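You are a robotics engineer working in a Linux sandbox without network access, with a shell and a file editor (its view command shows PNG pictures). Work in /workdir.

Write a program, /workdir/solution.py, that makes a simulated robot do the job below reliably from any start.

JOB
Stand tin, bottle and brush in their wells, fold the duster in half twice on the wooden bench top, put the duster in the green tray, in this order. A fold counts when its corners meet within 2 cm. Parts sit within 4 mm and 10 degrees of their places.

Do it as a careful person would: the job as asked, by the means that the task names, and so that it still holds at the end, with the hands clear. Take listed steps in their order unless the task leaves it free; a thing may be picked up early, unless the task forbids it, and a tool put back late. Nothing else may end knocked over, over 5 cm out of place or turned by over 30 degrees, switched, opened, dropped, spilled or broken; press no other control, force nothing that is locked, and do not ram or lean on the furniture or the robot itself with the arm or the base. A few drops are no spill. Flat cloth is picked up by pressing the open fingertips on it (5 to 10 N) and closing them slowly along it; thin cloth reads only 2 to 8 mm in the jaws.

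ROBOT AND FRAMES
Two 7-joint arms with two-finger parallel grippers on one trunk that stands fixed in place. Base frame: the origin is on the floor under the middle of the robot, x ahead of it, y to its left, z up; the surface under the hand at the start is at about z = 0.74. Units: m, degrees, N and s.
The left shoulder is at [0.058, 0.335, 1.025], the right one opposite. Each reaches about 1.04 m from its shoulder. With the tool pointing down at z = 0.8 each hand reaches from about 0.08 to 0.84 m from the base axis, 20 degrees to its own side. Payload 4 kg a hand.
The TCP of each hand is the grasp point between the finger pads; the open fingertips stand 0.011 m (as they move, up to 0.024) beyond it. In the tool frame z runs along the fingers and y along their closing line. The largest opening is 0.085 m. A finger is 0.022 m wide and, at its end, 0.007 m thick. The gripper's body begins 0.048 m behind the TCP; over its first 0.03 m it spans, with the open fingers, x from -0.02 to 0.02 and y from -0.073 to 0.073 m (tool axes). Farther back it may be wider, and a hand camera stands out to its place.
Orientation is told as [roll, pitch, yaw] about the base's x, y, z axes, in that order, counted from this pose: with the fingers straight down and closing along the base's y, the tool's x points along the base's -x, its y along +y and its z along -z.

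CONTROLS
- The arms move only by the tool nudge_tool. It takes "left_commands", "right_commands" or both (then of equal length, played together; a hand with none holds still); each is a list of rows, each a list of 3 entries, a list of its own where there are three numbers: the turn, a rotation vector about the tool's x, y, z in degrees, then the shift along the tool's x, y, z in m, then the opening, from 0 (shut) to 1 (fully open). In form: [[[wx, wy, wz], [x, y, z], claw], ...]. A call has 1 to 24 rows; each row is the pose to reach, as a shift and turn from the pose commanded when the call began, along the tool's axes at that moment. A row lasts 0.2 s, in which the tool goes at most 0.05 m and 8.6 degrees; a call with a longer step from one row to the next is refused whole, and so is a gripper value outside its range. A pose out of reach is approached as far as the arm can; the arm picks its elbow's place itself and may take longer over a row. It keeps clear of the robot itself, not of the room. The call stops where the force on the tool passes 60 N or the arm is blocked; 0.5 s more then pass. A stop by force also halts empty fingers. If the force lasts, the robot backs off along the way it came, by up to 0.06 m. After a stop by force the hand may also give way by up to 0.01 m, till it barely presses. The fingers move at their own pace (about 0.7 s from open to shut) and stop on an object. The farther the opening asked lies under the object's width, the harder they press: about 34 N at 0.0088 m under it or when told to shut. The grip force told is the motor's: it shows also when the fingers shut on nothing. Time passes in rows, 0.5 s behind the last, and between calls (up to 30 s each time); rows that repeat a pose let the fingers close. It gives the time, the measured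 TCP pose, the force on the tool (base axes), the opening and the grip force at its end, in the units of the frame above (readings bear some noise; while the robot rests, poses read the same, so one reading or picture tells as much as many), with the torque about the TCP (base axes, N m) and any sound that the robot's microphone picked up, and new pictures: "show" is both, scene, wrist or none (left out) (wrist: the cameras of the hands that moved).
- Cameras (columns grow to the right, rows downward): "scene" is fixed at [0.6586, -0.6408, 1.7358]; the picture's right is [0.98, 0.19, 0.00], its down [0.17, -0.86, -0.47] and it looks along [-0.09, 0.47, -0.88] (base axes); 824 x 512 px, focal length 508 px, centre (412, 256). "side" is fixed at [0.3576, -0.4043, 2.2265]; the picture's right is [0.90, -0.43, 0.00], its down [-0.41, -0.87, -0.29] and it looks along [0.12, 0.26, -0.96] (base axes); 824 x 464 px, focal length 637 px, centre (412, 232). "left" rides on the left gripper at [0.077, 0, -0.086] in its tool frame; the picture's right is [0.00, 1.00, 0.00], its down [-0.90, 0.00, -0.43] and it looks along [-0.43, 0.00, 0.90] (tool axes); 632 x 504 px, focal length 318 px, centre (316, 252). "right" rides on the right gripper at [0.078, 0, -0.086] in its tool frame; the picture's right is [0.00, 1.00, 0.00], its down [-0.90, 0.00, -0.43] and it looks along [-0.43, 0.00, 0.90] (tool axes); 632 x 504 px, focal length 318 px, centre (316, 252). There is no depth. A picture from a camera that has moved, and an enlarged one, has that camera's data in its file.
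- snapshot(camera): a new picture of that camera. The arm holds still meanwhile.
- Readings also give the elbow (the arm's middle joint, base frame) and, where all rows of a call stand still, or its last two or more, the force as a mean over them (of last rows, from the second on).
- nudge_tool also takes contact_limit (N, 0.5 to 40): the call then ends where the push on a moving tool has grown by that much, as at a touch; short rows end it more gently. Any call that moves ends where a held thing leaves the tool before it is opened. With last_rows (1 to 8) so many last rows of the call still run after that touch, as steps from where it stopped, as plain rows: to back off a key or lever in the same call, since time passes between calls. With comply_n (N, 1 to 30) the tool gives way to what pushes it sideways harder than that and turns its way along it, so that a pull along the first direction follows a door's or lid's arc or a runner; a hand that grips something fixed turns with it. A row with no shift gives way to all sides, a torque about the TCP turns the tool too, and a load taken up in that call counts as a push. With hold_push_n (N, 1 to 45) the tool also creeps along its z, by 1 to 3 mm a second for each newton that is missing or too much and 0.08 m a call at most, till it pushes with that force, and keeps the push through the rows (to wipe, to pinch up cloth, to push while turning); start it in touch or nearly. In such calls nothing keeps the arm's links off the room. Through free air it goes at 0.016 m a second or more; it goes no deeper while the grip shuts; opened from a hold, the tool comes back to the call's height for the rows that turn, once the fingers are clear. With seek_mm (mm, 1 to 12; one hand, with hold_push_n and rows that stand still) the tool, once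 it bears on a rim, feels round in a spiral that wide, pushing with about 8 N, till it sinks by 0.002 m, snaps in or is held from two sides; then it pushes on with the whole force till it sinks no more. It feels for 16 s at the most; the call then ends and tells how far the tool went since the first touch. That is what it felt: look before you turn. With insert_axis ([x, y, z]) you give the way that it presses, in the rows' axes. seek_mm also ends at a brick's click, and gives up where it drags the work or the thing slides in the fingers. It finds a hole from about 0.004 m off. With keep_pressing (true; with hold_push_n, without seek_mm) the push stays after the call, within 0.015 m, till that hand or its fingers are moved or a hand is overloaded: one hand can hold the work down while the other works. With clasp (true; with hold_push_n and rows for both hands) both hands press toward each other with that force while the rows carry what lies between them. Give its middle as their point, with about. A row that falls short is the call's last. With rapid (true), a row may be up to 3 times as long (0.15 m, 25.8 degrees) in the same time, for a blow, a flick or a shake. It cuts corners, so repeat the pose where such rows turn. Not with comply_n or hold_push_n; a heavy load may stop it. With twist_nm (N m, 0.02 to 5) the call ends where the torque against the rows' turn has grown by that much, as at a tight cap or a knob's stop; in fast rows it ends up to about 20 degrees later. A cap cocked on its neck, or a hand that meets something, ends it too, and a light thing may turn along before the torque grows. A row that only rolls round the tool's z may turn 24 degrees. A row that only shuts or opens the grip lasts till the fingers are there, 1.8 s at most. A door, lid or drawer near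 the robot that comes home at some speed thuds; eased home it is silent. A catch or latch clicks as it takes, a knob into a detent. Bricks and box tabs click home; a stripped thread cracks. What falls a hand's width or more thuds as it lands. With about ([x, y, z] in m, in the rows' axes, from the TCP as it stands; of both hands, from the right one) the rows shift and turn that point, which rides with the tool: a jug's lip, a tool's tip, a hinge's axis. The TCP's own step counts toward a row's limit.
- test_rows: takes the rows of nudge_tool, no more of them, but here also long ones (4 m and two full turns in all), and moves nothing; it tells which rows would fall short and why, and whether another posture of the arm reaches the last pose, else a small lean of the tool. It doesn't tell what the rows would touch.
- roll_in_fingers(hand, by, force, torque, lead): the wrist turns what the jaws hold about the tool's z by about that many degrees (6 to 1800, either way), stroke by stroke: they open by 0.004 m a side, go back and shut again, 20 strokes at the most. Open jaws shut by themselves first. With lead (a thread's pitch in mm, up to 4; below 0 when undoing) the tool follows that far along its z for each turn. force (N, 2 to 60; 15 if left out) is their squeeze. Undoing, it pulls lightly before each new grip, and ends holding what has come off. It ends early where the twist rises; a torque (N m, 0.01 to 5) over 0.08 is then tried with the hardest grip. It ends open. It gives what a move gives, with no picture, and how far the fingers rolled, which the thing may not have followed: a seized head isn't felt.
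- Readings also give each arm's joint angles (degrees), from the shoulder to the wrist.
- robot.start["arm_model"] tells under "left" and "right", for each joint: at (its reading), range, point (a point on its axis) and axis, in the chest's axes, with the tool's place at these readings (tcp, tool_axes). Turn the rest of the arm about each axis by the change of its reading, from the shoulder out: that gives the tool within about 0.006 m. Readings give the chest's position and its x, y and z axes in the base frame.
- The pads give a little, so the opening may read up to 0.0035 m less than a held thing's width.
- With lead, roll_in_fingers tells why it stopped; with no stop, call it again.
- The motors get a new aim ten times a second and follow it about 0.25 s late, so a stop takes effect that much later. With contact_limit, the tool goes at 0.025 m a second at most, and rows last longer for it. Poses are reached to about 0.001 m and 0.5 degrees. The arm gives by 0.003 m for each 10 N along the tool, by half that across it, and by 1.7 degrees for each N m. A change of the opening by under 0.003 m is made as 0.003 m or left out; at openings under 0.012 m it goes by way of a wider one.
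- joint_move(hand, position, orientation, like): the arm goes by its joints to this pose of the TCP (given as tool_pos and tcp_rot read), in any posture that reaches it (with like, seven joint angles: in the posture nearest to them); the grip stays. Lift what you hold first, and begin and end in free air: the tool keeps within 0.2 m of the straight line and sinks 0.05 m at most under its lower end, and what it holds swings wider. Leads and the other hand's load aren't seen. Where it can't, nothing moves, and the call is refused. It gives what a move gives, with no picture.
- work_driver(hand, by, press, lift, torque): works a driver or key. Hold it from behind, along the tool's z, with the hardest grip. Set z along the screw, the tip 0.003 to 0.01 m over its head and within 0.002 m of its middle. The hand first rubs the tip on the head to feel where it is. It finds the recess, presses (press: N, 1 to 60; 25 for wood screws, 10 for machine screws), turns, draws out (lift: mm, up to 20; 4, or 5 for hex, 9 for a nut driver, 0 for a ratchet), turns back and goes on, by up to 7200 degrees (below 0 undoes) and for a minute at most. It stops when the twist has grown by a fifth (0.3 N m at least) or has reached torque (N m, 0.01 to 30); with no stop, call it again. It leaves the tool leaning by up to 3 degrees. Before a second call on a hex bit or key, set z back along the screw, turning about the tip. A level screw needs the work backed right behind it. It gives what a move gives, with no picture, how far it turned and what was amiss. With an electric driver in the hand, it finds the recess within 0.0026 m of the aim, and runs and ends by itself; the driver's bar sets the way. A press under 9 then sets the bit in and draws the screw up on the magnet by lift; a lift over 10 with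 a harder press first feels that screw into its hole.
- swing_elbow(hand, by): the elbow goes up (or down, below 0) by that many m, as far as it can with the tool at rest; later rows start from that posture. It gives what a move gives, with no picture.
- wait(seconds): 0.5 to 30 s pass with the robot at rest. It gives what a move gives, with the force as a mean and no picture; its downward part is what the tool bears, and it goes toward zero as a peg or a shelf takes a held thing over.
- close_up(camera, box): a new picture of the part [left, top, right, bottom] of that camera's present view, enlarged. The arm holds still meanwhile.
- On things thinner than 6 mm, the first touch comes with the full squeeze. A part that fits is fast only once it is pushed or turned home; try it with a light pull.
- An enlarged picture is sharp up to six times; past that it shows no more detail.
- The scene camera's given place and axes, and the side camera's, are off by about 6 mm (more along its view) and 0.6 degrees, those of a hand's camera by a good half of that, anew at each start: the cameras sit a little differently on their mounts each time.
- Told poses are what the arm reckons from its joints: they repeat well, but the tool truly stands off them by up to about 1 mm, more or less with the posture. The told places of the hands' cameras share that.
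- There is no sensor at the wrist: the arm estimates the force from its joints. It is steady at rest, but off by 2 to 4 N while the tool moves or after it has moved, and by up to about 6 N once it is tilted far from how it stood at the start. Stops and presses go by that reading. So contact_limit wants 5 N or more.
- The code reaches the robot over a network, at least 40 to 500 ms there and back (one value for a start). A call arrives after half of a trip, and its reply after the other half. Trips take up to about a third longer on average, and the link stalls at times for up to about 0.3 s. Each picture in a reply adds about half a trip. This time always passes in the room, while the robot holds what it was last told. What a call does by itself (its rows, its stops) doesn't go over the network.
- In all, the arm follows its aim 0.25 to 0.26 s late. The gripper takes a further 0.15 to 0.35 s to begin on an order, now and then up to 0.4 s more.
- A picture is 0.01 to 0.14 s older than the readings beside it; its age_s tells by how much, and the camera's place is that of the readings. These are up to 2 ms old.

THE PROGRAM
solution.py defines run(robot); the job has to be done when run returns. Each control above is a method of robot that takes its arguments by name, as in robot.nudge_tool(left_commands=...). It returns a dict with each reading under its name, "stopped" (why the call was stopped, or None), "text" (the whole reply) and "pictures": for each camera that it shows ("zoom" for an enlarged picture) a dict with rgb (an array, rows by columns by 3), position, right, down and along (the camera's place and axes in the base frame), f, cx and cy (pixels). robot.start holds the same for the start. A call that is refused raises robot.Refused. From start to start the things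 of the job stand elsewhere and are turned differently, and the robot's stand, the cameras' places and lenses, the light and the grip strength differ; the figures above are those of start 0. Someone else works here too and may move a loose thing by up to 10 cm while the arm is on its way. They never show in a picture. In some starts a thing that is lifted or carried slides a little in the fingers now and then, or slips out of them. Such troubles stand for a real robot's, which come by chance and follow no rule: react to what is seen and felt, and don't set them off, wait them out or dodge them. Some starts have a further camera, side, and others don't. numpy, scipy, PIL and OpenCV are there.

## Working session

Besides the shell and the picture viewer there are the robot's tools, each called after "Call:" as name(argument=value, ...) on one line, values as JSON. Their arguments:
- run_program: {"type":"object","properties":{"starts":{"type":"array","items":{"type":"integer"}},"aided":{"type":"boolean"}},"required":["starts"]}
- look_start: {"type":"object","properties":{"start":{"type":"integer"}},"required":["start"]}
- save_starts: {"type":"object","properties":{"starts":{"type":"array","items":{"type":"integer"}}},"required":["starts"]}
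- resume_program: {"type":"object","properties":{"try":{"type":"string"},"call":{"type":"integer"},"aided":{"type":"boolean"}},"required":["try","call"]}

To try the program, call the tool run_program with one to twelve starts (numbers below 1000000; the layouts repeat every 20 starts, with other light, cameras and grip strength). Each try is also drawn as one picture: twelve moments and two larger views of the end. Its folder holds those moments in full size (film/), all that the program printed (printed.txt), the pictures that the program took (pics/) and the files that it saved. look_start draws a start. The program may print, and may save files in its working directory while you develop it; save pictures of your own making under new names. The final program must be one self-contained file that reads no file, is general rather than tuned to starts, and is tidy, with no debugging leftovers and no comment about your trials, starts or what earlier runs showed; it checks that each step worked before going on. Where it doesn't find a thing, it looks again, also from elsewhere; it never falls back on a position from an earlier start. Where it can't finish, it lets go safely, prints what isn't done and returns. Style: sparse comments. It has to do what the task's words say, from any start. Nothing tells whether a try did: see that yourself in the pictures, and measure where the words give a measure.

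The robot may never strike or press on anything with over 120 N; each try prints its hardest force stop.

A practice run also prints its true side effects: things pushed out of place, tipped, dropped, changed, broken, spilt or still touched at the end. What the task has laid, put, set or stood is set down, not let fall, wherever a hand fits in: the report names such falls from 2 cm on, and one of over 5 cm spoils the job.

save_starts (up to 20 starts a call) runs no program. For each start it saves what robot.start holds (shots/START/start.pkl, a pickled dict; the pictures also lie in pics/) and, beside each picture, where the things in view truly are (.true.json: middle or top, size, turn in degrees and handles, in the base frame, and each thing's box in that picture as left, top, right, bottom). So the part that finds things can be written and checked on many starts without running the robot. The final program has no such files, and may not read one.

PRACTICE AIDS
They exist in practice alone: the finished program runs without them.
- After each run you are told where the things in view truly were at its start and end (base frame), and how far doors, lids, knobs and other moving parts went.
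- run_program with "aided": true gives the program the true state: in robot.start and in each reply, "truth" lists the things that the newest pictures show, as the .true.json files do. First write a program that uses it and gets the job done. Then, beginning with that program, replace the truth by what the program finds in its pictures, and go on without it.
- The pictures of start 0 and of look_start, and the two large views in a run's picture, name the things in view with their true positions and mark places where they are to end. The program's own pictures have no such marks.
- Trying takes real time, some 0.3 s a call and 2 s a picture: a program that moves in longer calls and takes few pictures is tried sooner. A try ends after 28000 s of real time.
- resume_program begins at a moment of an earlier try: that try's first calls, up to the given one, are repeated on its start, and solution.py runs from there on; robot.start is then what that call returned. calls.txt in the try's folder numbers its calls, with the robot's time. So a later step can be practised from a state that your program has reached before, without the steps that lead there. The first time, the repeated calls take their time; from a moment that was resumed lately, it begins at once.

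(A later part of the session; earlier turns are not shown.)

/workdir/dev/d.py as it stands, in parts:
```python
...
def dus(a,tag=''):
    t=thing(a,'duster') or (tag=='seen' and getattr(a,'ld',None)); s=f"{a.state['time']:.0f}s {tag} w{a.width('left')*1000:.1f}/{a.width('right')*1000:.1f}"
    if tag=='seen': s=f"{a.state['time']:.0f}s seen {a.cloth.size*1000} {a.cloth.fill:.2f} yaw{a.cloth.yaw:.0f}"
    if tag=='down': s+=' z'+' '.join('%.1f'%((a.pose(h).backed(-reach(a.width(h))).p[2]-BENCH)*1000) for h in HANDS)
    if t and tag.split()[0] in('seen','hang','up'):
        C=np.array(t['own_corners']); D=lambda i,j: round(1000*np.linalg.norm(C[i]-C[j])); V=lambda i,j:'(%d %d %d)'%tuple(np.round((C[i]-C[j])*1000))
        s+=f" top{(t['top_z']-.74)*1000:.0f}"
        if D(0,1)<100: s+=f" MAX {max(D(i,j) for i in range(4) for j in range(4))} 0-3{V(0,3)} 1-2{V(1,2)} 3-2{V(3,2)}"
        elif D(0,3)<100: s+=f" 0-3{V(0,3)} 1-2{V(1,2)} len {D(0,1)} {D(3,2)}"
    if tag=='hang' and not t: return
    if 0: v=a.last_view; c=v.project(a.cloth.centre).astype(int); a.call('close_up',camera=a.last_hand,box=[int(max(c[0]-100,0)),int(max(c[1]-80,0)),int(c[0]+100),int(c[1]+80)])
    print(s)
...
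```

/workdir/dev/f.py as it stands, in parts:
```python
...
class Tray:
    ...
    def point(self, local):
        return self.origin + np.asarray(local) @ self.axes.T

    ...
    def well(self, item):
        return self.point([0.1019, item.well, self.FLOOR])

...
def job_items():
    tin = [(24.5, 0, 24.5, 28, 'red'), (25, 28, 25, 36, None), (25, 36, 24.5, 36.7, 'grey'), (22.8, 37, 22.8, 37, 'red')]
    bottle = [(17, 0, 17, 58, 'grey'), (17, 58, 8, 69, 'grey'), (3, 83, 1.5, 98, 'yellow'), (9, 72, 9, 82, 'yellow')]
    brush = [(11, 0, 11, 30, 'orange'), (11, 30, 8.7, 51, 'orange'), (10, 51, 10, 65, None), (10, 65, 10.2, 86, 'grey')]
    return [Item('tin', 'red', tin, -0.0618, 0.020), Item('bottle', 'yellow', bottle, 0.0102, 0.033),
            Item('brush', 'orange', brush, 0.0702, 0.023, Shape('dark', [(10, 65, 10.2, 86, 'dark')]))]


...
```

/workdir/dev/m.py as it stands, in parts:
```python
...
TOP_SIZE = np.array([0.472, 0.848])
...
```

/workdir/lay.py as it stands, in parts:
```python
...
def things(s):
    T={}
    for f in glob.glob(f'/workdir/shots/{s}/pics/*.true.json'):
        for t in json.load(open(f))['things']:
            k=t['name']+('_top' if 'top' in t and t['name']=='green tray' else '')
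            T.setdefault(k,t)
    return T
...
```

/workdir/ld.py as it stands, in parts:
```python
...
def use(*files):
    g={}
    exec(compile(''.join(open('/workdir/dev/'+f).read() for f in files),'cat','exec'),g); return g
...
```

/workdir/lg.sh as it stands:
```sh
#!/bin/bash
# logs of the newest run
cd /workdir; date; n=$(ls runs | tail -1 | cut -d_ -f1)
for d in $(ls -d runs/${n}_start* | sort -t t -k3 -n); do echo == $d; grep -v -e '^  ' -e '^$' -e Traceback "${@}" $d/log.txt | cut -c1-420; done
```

Call:
run_program(starts=[12,32,52,72,92,112], aided=true)

```text
start 12: the program ran to its end; ended at 94 s after 33 calls; force stops 0; side effects: none; picture: runs/038_start12/film.png
truly, at the start (base frame, m): green tray middle [0.578, -0.259, 0.752], turned -11.0 degrees; polish tin middle [0.668, 0.288, 0.758], turned -98.0 degrees; oil bottle middle [0.441, 0.335, 0.789], turned 40.0 degrees; track brush middle [0.632, 0.363, 0.783], turned 88.0 degrees; duster middle [0.549, 0.067, 0.742], its own corners [[0.375, 0.207, 0.741], [0.407, -0.104, 0.741], [0.724, -0.07, 0.742], [0.689, 0.227, 0.741]], 98% lying open; wooden bench top top [0.562, -0.025, 0.74], turned 90.0 degrees; green tray top [0.539, -0.251, 0.744], turned -11.0 degrees; guide block middle [0.545, 0.455, 0.751], turned -90.0 degrees; guide block middle [0.615, 0.455, 0.751], turned -90.0 degrees; sash stile middle [0.615, 0.53, 0.8], turned -180.0 degrees; sash roller middle [0.52, 0.54, 0.758], turned -90.0 degrees; sash stile middle [0.615, 0.615, 0.8], turned -180.0 degrees; dust seal middle [0.44, 0.625, 0.752], turned -90.0 degrees; sash roller middle [0.52, 0.625, 0.758], turned -90.0 degrees
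truly, at the end (base frame, m): green tray middle [0.578, -0.259, 0.752], turned -11.0 degrees; polish tin middle [0.668, 0.288, 0.758], turned -98.0 degrees; oil bottle middle [0.441, 0.335, 0.789], turned 40.0 degrees; track brush middle [0.632, 0.363, 0.783], turned 88.0 degrees; duster middle [0.531, 0.065, 0.744], its own corners [[0.478, 0.161, 0.742], [0.492, 0.131, 0.741], [0.485, 0.16, 0.741], [0.487, 0.16, 0.743]], 27% lying open; wooden bench top top [0.562, -0.025, 0.74], turned 90.0 degrees; green tray top [0.539, -0.251, 0.744], turned -11.0 degrees
truly, parts that move: brown card box right front ear turns from 90 (shut) to 0 (open) degrees: -0 at the start, -0 to -0 on the way, -0 at the end; brown card box inner wall turns from 90 (shut) to 0 (open) degrees: -0 at the start, -0 to -0 on the way, -0 at the end; brown card box wall top turns from 90 (shut) to 0 (open) degrees: -0 at the start, -0 to -0 on the way, -0 at the end; brown card box front wall turns from 90 (shut) to 0 (open) degrees: -0 at the start, -0 to -0 on the way, -0 at the end; brown card box right side turns from 90 (shut) to 0 (open) degrees: 0 at the start, 0 to 0 on the way, 0 at the end; brown card box left front ear turns from 90 (shut) to 0 (open) degrees: -0 at the start, -0 to -0 on the way, -0 at the end

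start 32: the program ran to its end; ended at 85 s after 33 calls; force stops 0; side effects: none; picture: runs/038_start32/film.png
truly, at the start (base frame, m): green tray middle [0.578, -0.258, 0.752], turned -11.0 degrees; polish tin middle [0.668, 0.288, 0.758], turned -98.0 degrees; oil bottle middle [0.441, 0.335, 0.789], turned 40.0 degrees; track brush middle [0.632, 0.363, 0.783], turned 88.0 degrees; duster middle [0.549, 0.067, 0.742], its own corners [[0.375, 0.207, 0.741], [0.407, -0.104, 0.741], [0.724, -0.069, 0.742], [0.689, 0.227, 0.741]], 98% lying open; wooden bench top top [0.562, -0.025, 0.74], turned 90.0 degrees; green tray top [0.539, -0.251, 0.744], turned -11.0 degrees; guide block middle [0.545, 0.455, 0.751], turned -90.0 degrees; guide block middle [0.615, 0.455, 0.751], turned -90.0 degrees; sash stile middle [0.615, 0.53, 0.8], turned -180.0 degrees; rivet carton middle [0.56, -0.51, 0.748], turned 0.0 degrees; roller carton middle [0.425, -0.51, 0.75], turned 0.0 degrees; sash roller middle [0.52, 0.54, 0.758], turned -90.0 degrees
truly, at the end (base frame, m): green tray middle [0.578, -0.258, 0.752], turned -11.0 degrees; polish tin middle [0.668, 0.288, 0.758], turned -98.0 degrees; oil bottle middle [0.441, 0.335, 0.789], turned 40.0 degrees; track brush middle [0.632, 0.363, 0.783], turned 88.0 degrees; duster middle [0.544, 0.063, 0.744], its own corners [[0.507, 0.166, 0.746], [0.505, 0.156, 0.741], [0.513, 0.166, 0.743], [0.518, 0.165, 0.745]], 27% lying open; wooden bench top top [0.562, -0.025, 0.74], turned 90.0 degrees; green tray top [0.539, -0.251, 0.744], turned -11.0 degrees
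truly, parts that move: brown card box right front ear turns from 90 (shut) to 0 (open) degrees: -0 at the start, -0 to -0 on the way, -0 at the end; brown card box inner wall turns from 90 (shut) to 0 (open) degrees: -0 at the start, -0 to -0 on the way, -0 at the end; brown card box wall top turns from 90 (shut) to 0 (open) degrees: -0 at the start, -0 to -0 on the way, -0 at the end; brown card box front wall turns from 90 (shut) to 0 (open) degrees: -0 at the start, -0 to -0 on the way, -0 at the end; brown card box right side turns from 90 (shut) to 0 (open) degrees: 0 at the start, 0 to 0 on the way, 0 at the end; brown card box left front ear turns from 90 (shut) to 0 (open) degrees: -0 at the start, -0 to -0 on the way, -0 at the end

start 52: the program ran to its end; ended at 93 s after 35 calls; force stops 0; side effects: none; picture: runs/038_start52/film.png
truly, at the start (base frame, m): green tray middle [0.578, -0.258, 0.752], turned -11.0 degrees; polish tin middle [0.668, 0.288, 0.758], turned -98.0 degrees; oil bottle middle [0.441, 0.335, 0.789], turned 40.0 degrees; track brush middle [0.632, 0.363, 0.783], turned 88.0 degrees; duster middle [0.549, 0.067, 0.742], its own corners [[0.375, 0.207, 0.741], [0.407, -0.104, 0.741], [0.724, -0.069, 0.742], [0.689, 0.227, 0.741]], 98% lying open; wooden bench top top [0.562, -0.025, 0.74], turned 90.0 degrees; green tray top [0.539, -0.251, 0.744], turned -11.0 degrees; guide block middle [0.545, 0.455, 0.751], turned -90.0 degrees; guide block middle [0.615, 0.455, 0.751], turned -90.0 degrees; sash stile middle [0.615, 0.53, 0.8], turned -180.0 degrees; sash roller middle [0.52, 0.54, 0.758], turned -90.0 degrees; sash stile middle [0.615, 0.615, 0.8], turned -180.0 degrees
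truly, at the end (base frame, m): green tray middle [0.578, -0.258, 0.752], turned -11.0 degrees; polish tin middle [0.668, 0.288, 0.758], turned -98.0 degrees; oil bottle middle [0.441, 0.335, 0.789], turned 40.0 degrees; track brush middle [0.632, 0.363, 0.783], turned 88.0 degrees; duster middle [0.557, 0.037, 0.743], its own corners [[0.5, 0.13, 0.746], [0.518, 0.107, 0.741], [0.511, 0.133, 0.741], [0.515, 0.133, 0.742]], 28% lying open; wooden bench top top [0.562, -0.025, 0.74], turned 90.0 degrees; green tray top [0.539, -0.251, 0.744], turned -11.0 degrees
truly, parts that move: brown card box right front ear turns from 90 (shut) to 0 (open) degrees: -0 at the start, -0 to -0 on the way, -0 at the end; brown card box inner wall turns from 90 (shut) to 0 (open) degrees: -0 at the start, -0 to -0 on the way, -0 at the end; brown card box wall top turns from 90 (shut) to 0 (open) degrees: -0 at the start, -0 to -0 on the way, -0 at the end; brown card box front wall turns from 90 (shut) to 0 (open) degrees: -0 at the start, -0 to -0 on the way, -0 at the end; brown card box right side turns from 90 (shut) to 0 (open) degrees: 0 at the start, 0 to 0 on the way, 0 at the end; brown card box left front ear turns from 90 (shut) to 0 (open) degrees: -0 at the start, -0 to -0 on the way, -0 at the end

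start 72: the program ran to its end; ended at 87 s after 33 calls; force stops 0; side effects: none; picture: runs/038_start72/film.png
truly, at the start (base frame, m): green tray middle [0.578, -0.259, 0.752], turned -11.0 degrees; polish tin middle [0.668, 0.288, 0.758], turned -98.0 degrees; oil bottle middle [0.441, 0.335, 0.789], turned 40.0 degrees; track brush middle [0.632, 0.363, 0.783], turned 88.0 degrees; duster middle [0.549, 0.067, 0.742], its own corners [[0.375, 0.207, 0.741], [0.407, -0.104, 0.741], [0.724, -0.07, 0.742], [0.689, 0.227, 0.741]], 98% lying open; wooden bench top top [0.562, -0.025, 0.74], turned 90.0 degrees; green tray top [0.539, -0.251, 0.744], turned -11.0 degrees; guide block middle [0.545, 0.455, 0.751], turned -90.0 degrees; guide block middle [0.615, 0.455, 0.751], turned -90.0 degrees; sash stile middle [0.615, 0.53, 0.8], turned -180.0 degrees; sash roller middle [0.52, 0.54, 0.758], turned -90.0 degrees
truly, at the end (base frame, m): green tray middle [0.578, -0.259, 0.752], turned -11.0 degrees; polish tin middle [0.668, 0.288, 0.758], turned -98.0 degrees; oil bottle middle [0.441, 0.335, 0.789], turned 40.0 degrees; track brush middle [0.632, 0.363, 0.783], turned 88.0 degrees; duster middle [0.529, 0.066, 0.743], its own corners [[0.474, 0.16, 0.745], [0.476, 0.154, 0.741], [0.479, 0.161, 0.742], [0.486, 0.16, 0.744]], 27% lying open; wooden bench top top [0.562, -0.025, 0.74], turned 90.0 degrees; green tray top [0.539, -0.251, 0.744], turned -11.0 degrees
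truly, parts that move: brown card box right front ear turns from 90 (shut) to 0 (open) degrees: -0 at the start, -0 to -0 on the way, -0 at the end; brown card box inner wall turns from 90 (shut) to 0 (open) degrees: -0 at the start, -0 to -0 on the way, -0 at the end; brown card box wall top turns from 90 (shut) to 0 (open) degrees: -0 at the start, -0 to -0 on the way, -0 at the end; brown card box front wall turns from 90 (shut) to 0 (open) degrees: -0 at the start, -0 to -0 on the way, -0 at the end; brown card box right side turns from 90 (shut) to 0 (open) degrees: 0 at the start, 0 to 0 on the way, 0 at the end; brown card box left front ear turns from 90 (shut) to 0 (open) degrees: -0 at the start, -0 to -0 on the way, -0 at the end

start 92: the program ran to its end; ended at 88 s after 33 calls; force stops 0; side effects: none; picture: runs/038_start92/film.png
truly, at the start (base frame, m): green tray middle [0.578, -0.258, 0.752], turned -11.0 degrees; polish tin middle [0.668, 0.288, 0.758], turned -98.0 degrees; oil bottle middle [0.441, 0.335, 0.789], turned 40.0 degrees; track brush middle [0.632, 0.363, 0.783], turned 88.0 degrees; duster middle [0.549, 0.067, 0.742], its own corners [[0.375, 0.207, 0.741], [0.407, -0.104, 0.741], [0.724, -0.069, 0.742], [0.689, 0.227, 0.741]], 98% lying open; wooden bench top top [0.562, -0.025, 0.74], turned 90.0 degrees; green tray top [0.539, -0.251, 0.744], turned -11.0 degrees; guide block middle [0.545, 0.455, 0.751], turned -90.0 degrees; guide block middle [0.615, 0.455, 0.751], turned -90.0 degrees; rivet carton middle [0.56, -0.51, 0.748], turned 0.0 degrees; roller carton middle [0.425, -0.51, 0.75], turned 0.0 degrees; sash stile middle [0.615, 0.53, 0.8], turned -180.0 degrees; sash roller middle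 [0.52, 0.54, 0.758], turned -90.0 degrees
truly, at the end (base frame, m): green tray middle [0.578, -0.258, 0.752], turned -11.0 degrees; polish tin middle [0.668, 0.288, 0.758], turned -98.0 degrees; oil bottle middle [0.441, 0.335, 0.789], turned 40.0 degrees; track brush middle [0.632, 0.363, 0.783], turned 88.0 degrees; duster middle [0.529, 0.069, 0.744], its own corners [[0.476, 0.163, 0.744], [0.474, 0.158, 0.741], [0.478, 0.162, 0.743], [0.485, 0.163, 0.743]], 26% lying open; wooden bench top top [0.562, -0.025, 0.74], turned 90.0 degrees; green tray top [0.539, -0.251, 0.744], turned -11.0 degrees
truly, parts that move: brown card box right front ear turns from 90 (shut) to 0 (open) degrees: -0 at the start, -0 to -0 on the way, -0 at the end; brown card box inner wall turns from 90 (shut) to 0 (open) degrees: -0 at the start, -0 to -0 on the way, -0 at the end; brown card box wall top turns from 90 (shut) to 0 (open) degrees: -0 at the start, -0 to -0 on the way, -0 at the end; brown card box front wall turns from 90 (shut) to 0 (open) degrees: -0 at the start, -0 to -0 on the way, -0 at the end; brown card box right side turns from 90 (shut) to 0 (open) degrees: 0 at the start, 0 to 0 on the way, 0 at the end; brown card box left front ear turns from 90 (shut) to 0 (open) degrees: -0 at the start, -0 to -0 on the way, -0 at the end

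start 112: the program ran to its end; ended at 107 s after 33 calls; force stops 0; side effects: none; picture: runs/038_start112/film.png
truly, at the start (base frame, m): green tray middle [0.578, -0.259, 0.752], turned -11.0 degrees; polish tin middle [0.668, 0.288, 0.758], turned -98.0 degrees; oil bottle middle [0.441, 0.335, 0.789], turned 40.0 degrees; track brush middle [0.632, 0.363, 0.783], turned 88.0 degrees; duster middle [0.549, 0.067, 0.742], its own corners [[0.375, 0.207, 0.741], [0.407, -0.104, 0.741], [0.724, -0.07, 0.742], [0.689, 0.227, 0.741]], 98% lying open; wooden bench top top [0.562, -0.025, 0.74], turned 90.0 degrees; green tray top [0.539, -0.251, 0.744], turned -11.0 degrees; guide block middle [0.545, 0.455, 0.751], turned -90.0 degrees; guide block middle [0.615, 0.455, 0.751], turned -90.0 degrees; sash stile middle [0.615, 0.53, 0.8], turned -180.0 degrees; sash roller middle [0.52, 0.54, 0.758], turned -90.0 degrees; sash stile middle [0.615, 0.615, 0.8], turned -180.0 degrees
truly, at the end (base frame, m): green tray middle [0.578, -0.259, 0.752], turned -11.0 degrees; polish tin middle [0.668, 0.288, 0.758], turned -98.0 degrees; oil bottle middle [0.441, 0.335, 0.789], turned 40.0 degrees; track brush middle [0.632, 0.363, 0.783], turned 88.0 degrees; duster middle [0.532, 0.066, 0.744], its own corners [[0.479, 0.163, 0.746], [0.487, 0.156, 0.741], [0.489, 0.163, 0.743], [0.492, 0.163, 0.745]], 27% lying open; wooden bench top top [0.562, -0.025, 0.74], turned 90.0 degrees; green tray top [0.539, -0.251, 0.744], turned -11.0 degrees
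truly, parts that move: brown card box right front ear turns from 90 (shut) to 0 (open) degrees: -0 at the start, -0 to -0 on the way, -0 at the end; brown card box inner wall turns from 90 (shut) to 0 (open) degrees: -0 at the start, -0 to -0 on the way, -0 at the end; brown card box wall top turns from 90 (shut) to 0 (open) degrees: -0 at the start, -0 to -0 on the way, -0 at the end; brown card box front wall turns from 90 (shut) to 0 (open) degrees: -0 at the start, -0 to -0 on the way, -0 at the end; brown card box right side turns from 90 (shut) to 0 (open) degrees: 0 at the start, 0 to 0 on the way, 0 at the end; brown card box left front ear turns from 90 (shut) to 0 (open) degrees: -0 at the start, -0 to -0 on the way, -0 at the end
```

```bash
cd /workdir; ./lg.sh -e '^aim' -e '^packet' -e 'seen .3' | cut -c1-150
```

```text
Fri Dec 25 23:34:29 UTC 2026
== runs/038_start12
{}
28s pinch w2.4/2.4
46s seen [158.8 319.7] 0.98 yaw1 top9 0-3(-7 1 1) 1-2(-3 0 2) len 318 317
OFF 65s left 8 1 [544.4  62.1 773.7] 180 [-9.4  0.   0. ] [13.2, 59.4, -27.7, 70.6, 21.0, 64.0, -41.7] 
OFF 65s right 8 0 [429.2  66.  775.5] -179 [20.5  0.9  0. ] [64.5, 45.4, 13.0, 102.0, 18.9, 22.5, -72.5] 
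65s pinch w6.9/4.5
66s up w3.3/4.5 top33 0-3(-6 0 1) 1-2(-2 1 1) len 281 282
68s up w3.3/4.5 top37 0-3(-6 1 1) 1-2(-1 2 1) len 247 248
82s shut w4.8/4.5
82s up w4.8/4.5 top39 0-3(-5 1 1) 1-2(-1 2 1) len 250 251
87s hang w4.8/4.5 top194 MAX 20 0-3(-13 3 6) 1-2(-1 -7 5) 3-2(4 8 2)
94s up w36.0/36.3 top17 MAX 33 0-3(-9 1 -1) 1-2(7 -29 0) 3-2(2 0 2)
== runs/038_start32
{'push': 20, 'in0': 0.016, 'in1': 0.02}
32s pinch w2.3/2.9
48s seen [157.8 318.5] 0.98 yaw0 top10 0-3(-8 2 1) 1-2(-1 1 1) len 319 318
OFF 65s left 10 1 [551.1  58.2 777. ] 180 [-8.6 -0.5  0. ] [16.0, 58.5, -21.8, 69.6, 15.6, 63.0, -37.2] 
OFF 65s right 10 1 [425.4  68.8 777.7] -180 [20.4  1.3  0. ] [59.8, 45.1, 5.4, 101.9, 31.5, 24.5, -84.2] 
65s pinch w4.0/7.9
66s up w4.0/7.6 top33 0-3(-9 -2 2) 1-2(-1 0 2) len 281 283
69s up w4.0/5.2 top38 0-3(-9 -1 2) 1-2(-1 0 2) len 254 255
73s shut w4.3/5.2
73s up w4.3/5.2 top39 0-3(-9 -1 2) 1-2(-1 0 2) len 260 261
78s hang w4.3/4.9 top193 MAX 14 0-3(-12 4 7) 1-2(-5 -6 2) 3-2(5 1 1)
85s up w35.6/36.4 top18 MAX 16 0-3(-11 1 1) 1-2(-8 -10 -2) 3-2(5 -1 2)
== runs/038_start52
{'in0': 0.016, 'in1': 0.02, 'splay': (0, 25)}
30s pinch w2.3/2.3
47s seen [158.8 319.4] 0.98 yaw0 top7 0-3(-7 2 1) 1-2(-2 -1 2) len 320 317
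OFF 67s left 8 0 [546.5  68.  772.9] 179 [ 0.7 -0.3  0. ] [14.7, 53.1, -24.0, 83.5, 25.4, 48.3, -46.4] 
67s pinch w3.9/7.5
68s up w3.9/4.4 top35 0-3(-8 0 1) 1-2(-1 -1 2) len 284 283
71s up w3.9/4.4 top38 0-3(-8 0 1) 1-2(-1 -1 2) len 254 253
80s shut w5.2/4.4
80s up w5.2/4.4 top41 0-3(-8 1 1) 1-2(-1 -1 2) len 259 257
85s hang w5.2/4.4 top197 MAX 20 0-3(-16 3 10) 1-2(-2 -8 2) 3-2(7 5 1)
92s up w36.4/36.4 top20 MAX 30 0-3(-15 -3 4) 1-2(7 -26 0) 3-2(4 0 1)
== runs/038_start72
{'push': 11}
32s pinch w2.3/2.3
48s seen [159.3 319.6] 0.97 yaw0 top11 0-3(-8 1 1) 1-2(-3 0 2) len 319 318
66s pinch w6.9/7.1
68s up w3.9/4.4 top33 0-3(-8 0 1) 1-2(-2 0 2) len 281 281
70s up w3.9/4.4 top37 0-3(-9 1 1) 1-2(-2 0 2) len 244 243
74s shut w3.9/4.4
74s up w3.9/4.4 top40 0-3(-8 0 1) 1-2(-2 0 2) len 248 248
79s hang w3.9/4.4 top196 MAX 16 0-3(-13 4 9) 1-2(-3 -5 3) 3-2(7 0 1)
87s up w36.1/36.3 top19 MAX 12 0-3(-12 0 1) 1-2(-3 -7 -1) 3-2(7 -1 2)
== runs/038_start92
{'push': 20}
30s pinch w2.4/2.4
48s seen [159.6 320.7] 0.97 yaw0 top9 0-3(-8 1 1) 1-2(-3 0 2) len 319 318
OFF 66s left 10 1 [546.4  73.2 776.3] 180 [-9.2 -0.3  0. ] [19.8, 56.1, -11.3, 72.3, 5.4, 60.9, -30.2] 
OFF 66s right 10 1 [427.8  75.5 777.7] -180 [20.8  1.   0. ] [61.3, 45.7, 6.9, 100.3, 28.6, 25.4, -81.7] 
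66s pinch w7.2/4.4
68s up w4.0/4.4 top32 0-3(-7 1 1) 1-2(-2 0 1) len 281 280
70s up w4.0/4.4 top36 0-3(-7 1 1) 1-2(-2 1 1) len 249 249
75s shut w4.4/4.4
75s up w4.4/4.4 top36 0-3(-8 1 1) 1-2(-2 0 2) len 257 256
80s hang w4.4/4.0 top193 MAX 25 0-3(-11 6 7) 1-2(-1 -17 1) 3-2(7 1 1)
88s up w35.6/36.4 top17 MAX 12 0-3(-9 0 1) 1-2(-4 -4 -2) 3-2(7 1 0)
== runs/038_start112
{'fgap': 0.046}
32s pinch w2.5/2.5
51s seen [158.2 320.6] 0.98 yaw-0 top12 0-3(-9 1 1) 1-2(-3 1 1) len 318 318
OFF 74s left 8 0 [544.   60.4 774.1] 180 [-9.4  0.   0. ] [24.2, 56.0, -4.8, 71.3, -0.4, 61.7, -27.4] 
OFF 74s right 7 0 [428.3  64.4 775.5] -180 [20.3  0.4  0. ] [52.8, 45.4, -5.1, 101.2, 44.9, 29.1, -95.2] 
74s pinch w4.0/6.7
76s up w3.5/6.7 top36 0-3(-8 1 1) 1-2(-3 0 2) len 282 281
78s up w3.5/6.7 top38 0-3(-8 2 1) 1-2(-3 0 2) len 243 241
94s shut w4.5/6.7
94s up w4.5/6.7 top46 0-3(-8 2 1) 1-2(-2 0 2) len 247 245
99s hang w4.5/6.5 top202 MAX 17 0-3(-12 2 6) 1-2(-2 -9 0) 3-2(3 2 2)
107s up w36.0/35.5 top20 MAX 13 0-3(-13 0 1) 1-2(-2 -7 -2) 3-2(3 0 2)
```

```bash
cd /workdir; ls runs/038_start12/film; cat mont.py | head -20
```

```text
00_0s.png
01_7s.png
02_12s.png
03_27s.png
04_34s.png
05_39s.png
06_46s.png
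07_52s.png
08_63s.png
09_82s.png
10_91s.png
11_94s.png
import sys,cv2,numpy as np,glob,os
def mont(files,out,cols=3,w=520):
    ims=[]
    for f in files:
        im=cv2.imread(f) if isinstance(f,str) else f
        h=int(w*0.8); s=min(w/im.shape[1],h/im.shape[0])
        im=cv2.resize(im,None,fx=s,fy=s,interpolation=cv2.INTER_AREA)
        c=np.zeros((h,w,3),np.uint8); c[:im.shape[0],:im.shape[1]]=im[:h,:w]
        if isinstance(f,str): cv2.putText(c,os.path.basename(f)[:-4],(4,16),0,0.5,(0,0,255),1)
        ims.append(c)
    while len(ims)%cols: ims.append(ims[0]*0)
    cv2.imwrite(out,np.vstack([np.hstack(ims[i:i+cols]) for i in range(0,len(ims),cols)]))
if __name__=='__main__':
    mont(sys.argv[3:],'/workdir/v/m.png',int(sys.argv[1]),int(sys.argv[2]))
```

View /workdir/runs/038_start12/film.png

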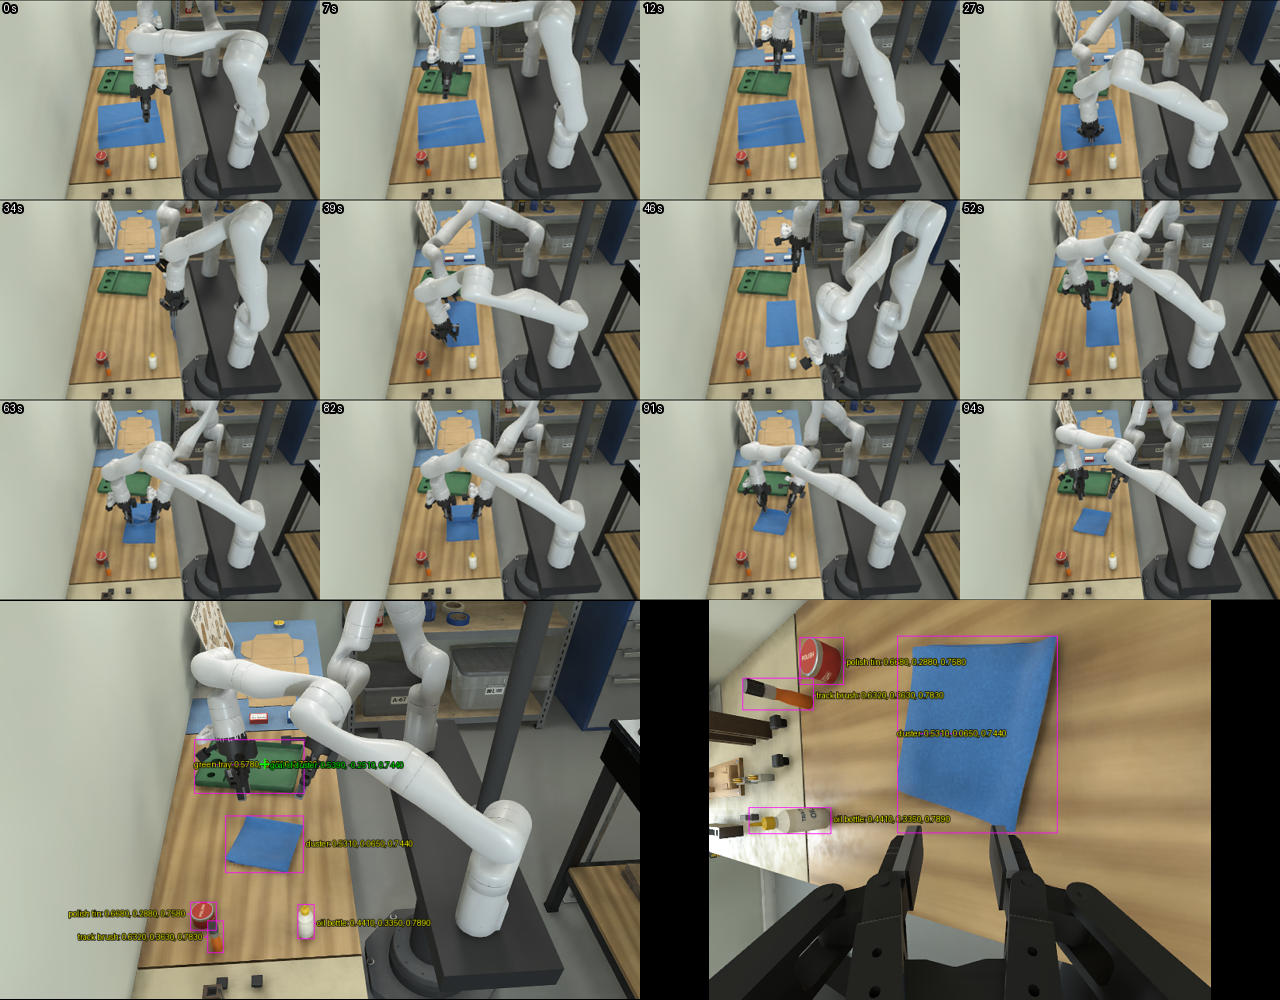

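```bash
cd /workdir; cat ld.py; cat > t20.py <<'E'
from ld import *
import numpy as np, cv2
g=use('m.py','v.py','f.py','j.py','c.py'); globals().update(g)
ims=[]
for s in range(20):
    T=things(s); b=np.array(T['wooden bench top']['top'][:2]); t=T['green tray']; tr=Tray(*t['centre'][:2],t['yaw'])
    im=np.full((260,330,3),255,np.uint8); P=lambda p:(int(165-p[1]*300),int(270-p[0]*300))
    lo,hi=b-TOP_SIZE/2,b+TOP_SIZE/2
    cv2.rectangle(im,P(lo),P(hi),(100,160,200),-1)
    poly=lambda pts,c,th=-1: cv2.fillPoly(im,[np.int32([P(p) for p in pts])],c) if th<0 else cv2.polylines(im,[np.int32([P(p) for p in pts])],True,c,th)
    poly([tr.point([x*.1425,y*.1005,0]) for x,y in ((1,1),(1,-1),(-1,-1),(-1,1))],(60,140,60))
    for it in job_items(): cv2.circle(im,P(tr.well(it)),int(it.radius*300),(0,0,200),-1)
    poly(T['duster']['own_corners'],(200,100,30),1)
    cv2.putText(im,f"{s} b{b[0]:.2f},{b[1]:.2f} t{t['centre'][0]:.2f},{t['centre'][1]:.2f} {t['yaw']:.0f}",(4,250),0,0.45,(0,0,0),1)
    ims.append(im)
cv2.imwrite('v/m.png',np.vstack([np.hstack(ims[i:i+4]) for i in range(0,20,4)]))
E
python3 t20.py
```

```text
import pickle,os,json,glob,time,sys
from tools import load,sv
from lay import things
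def use(*files):
    g={}
    exec(compile(''.join(open('/workdir/dev/'+f).read() for f in files),'cat','exec'),g); return g
class R:
    def __init__(s,n): s.start=pickle.load(open(f'/workdir/shots/{n}/start.pkl','rb'))
STARTS=sorted(int(x) for x in os.listdir('/workdir/shots'))
```

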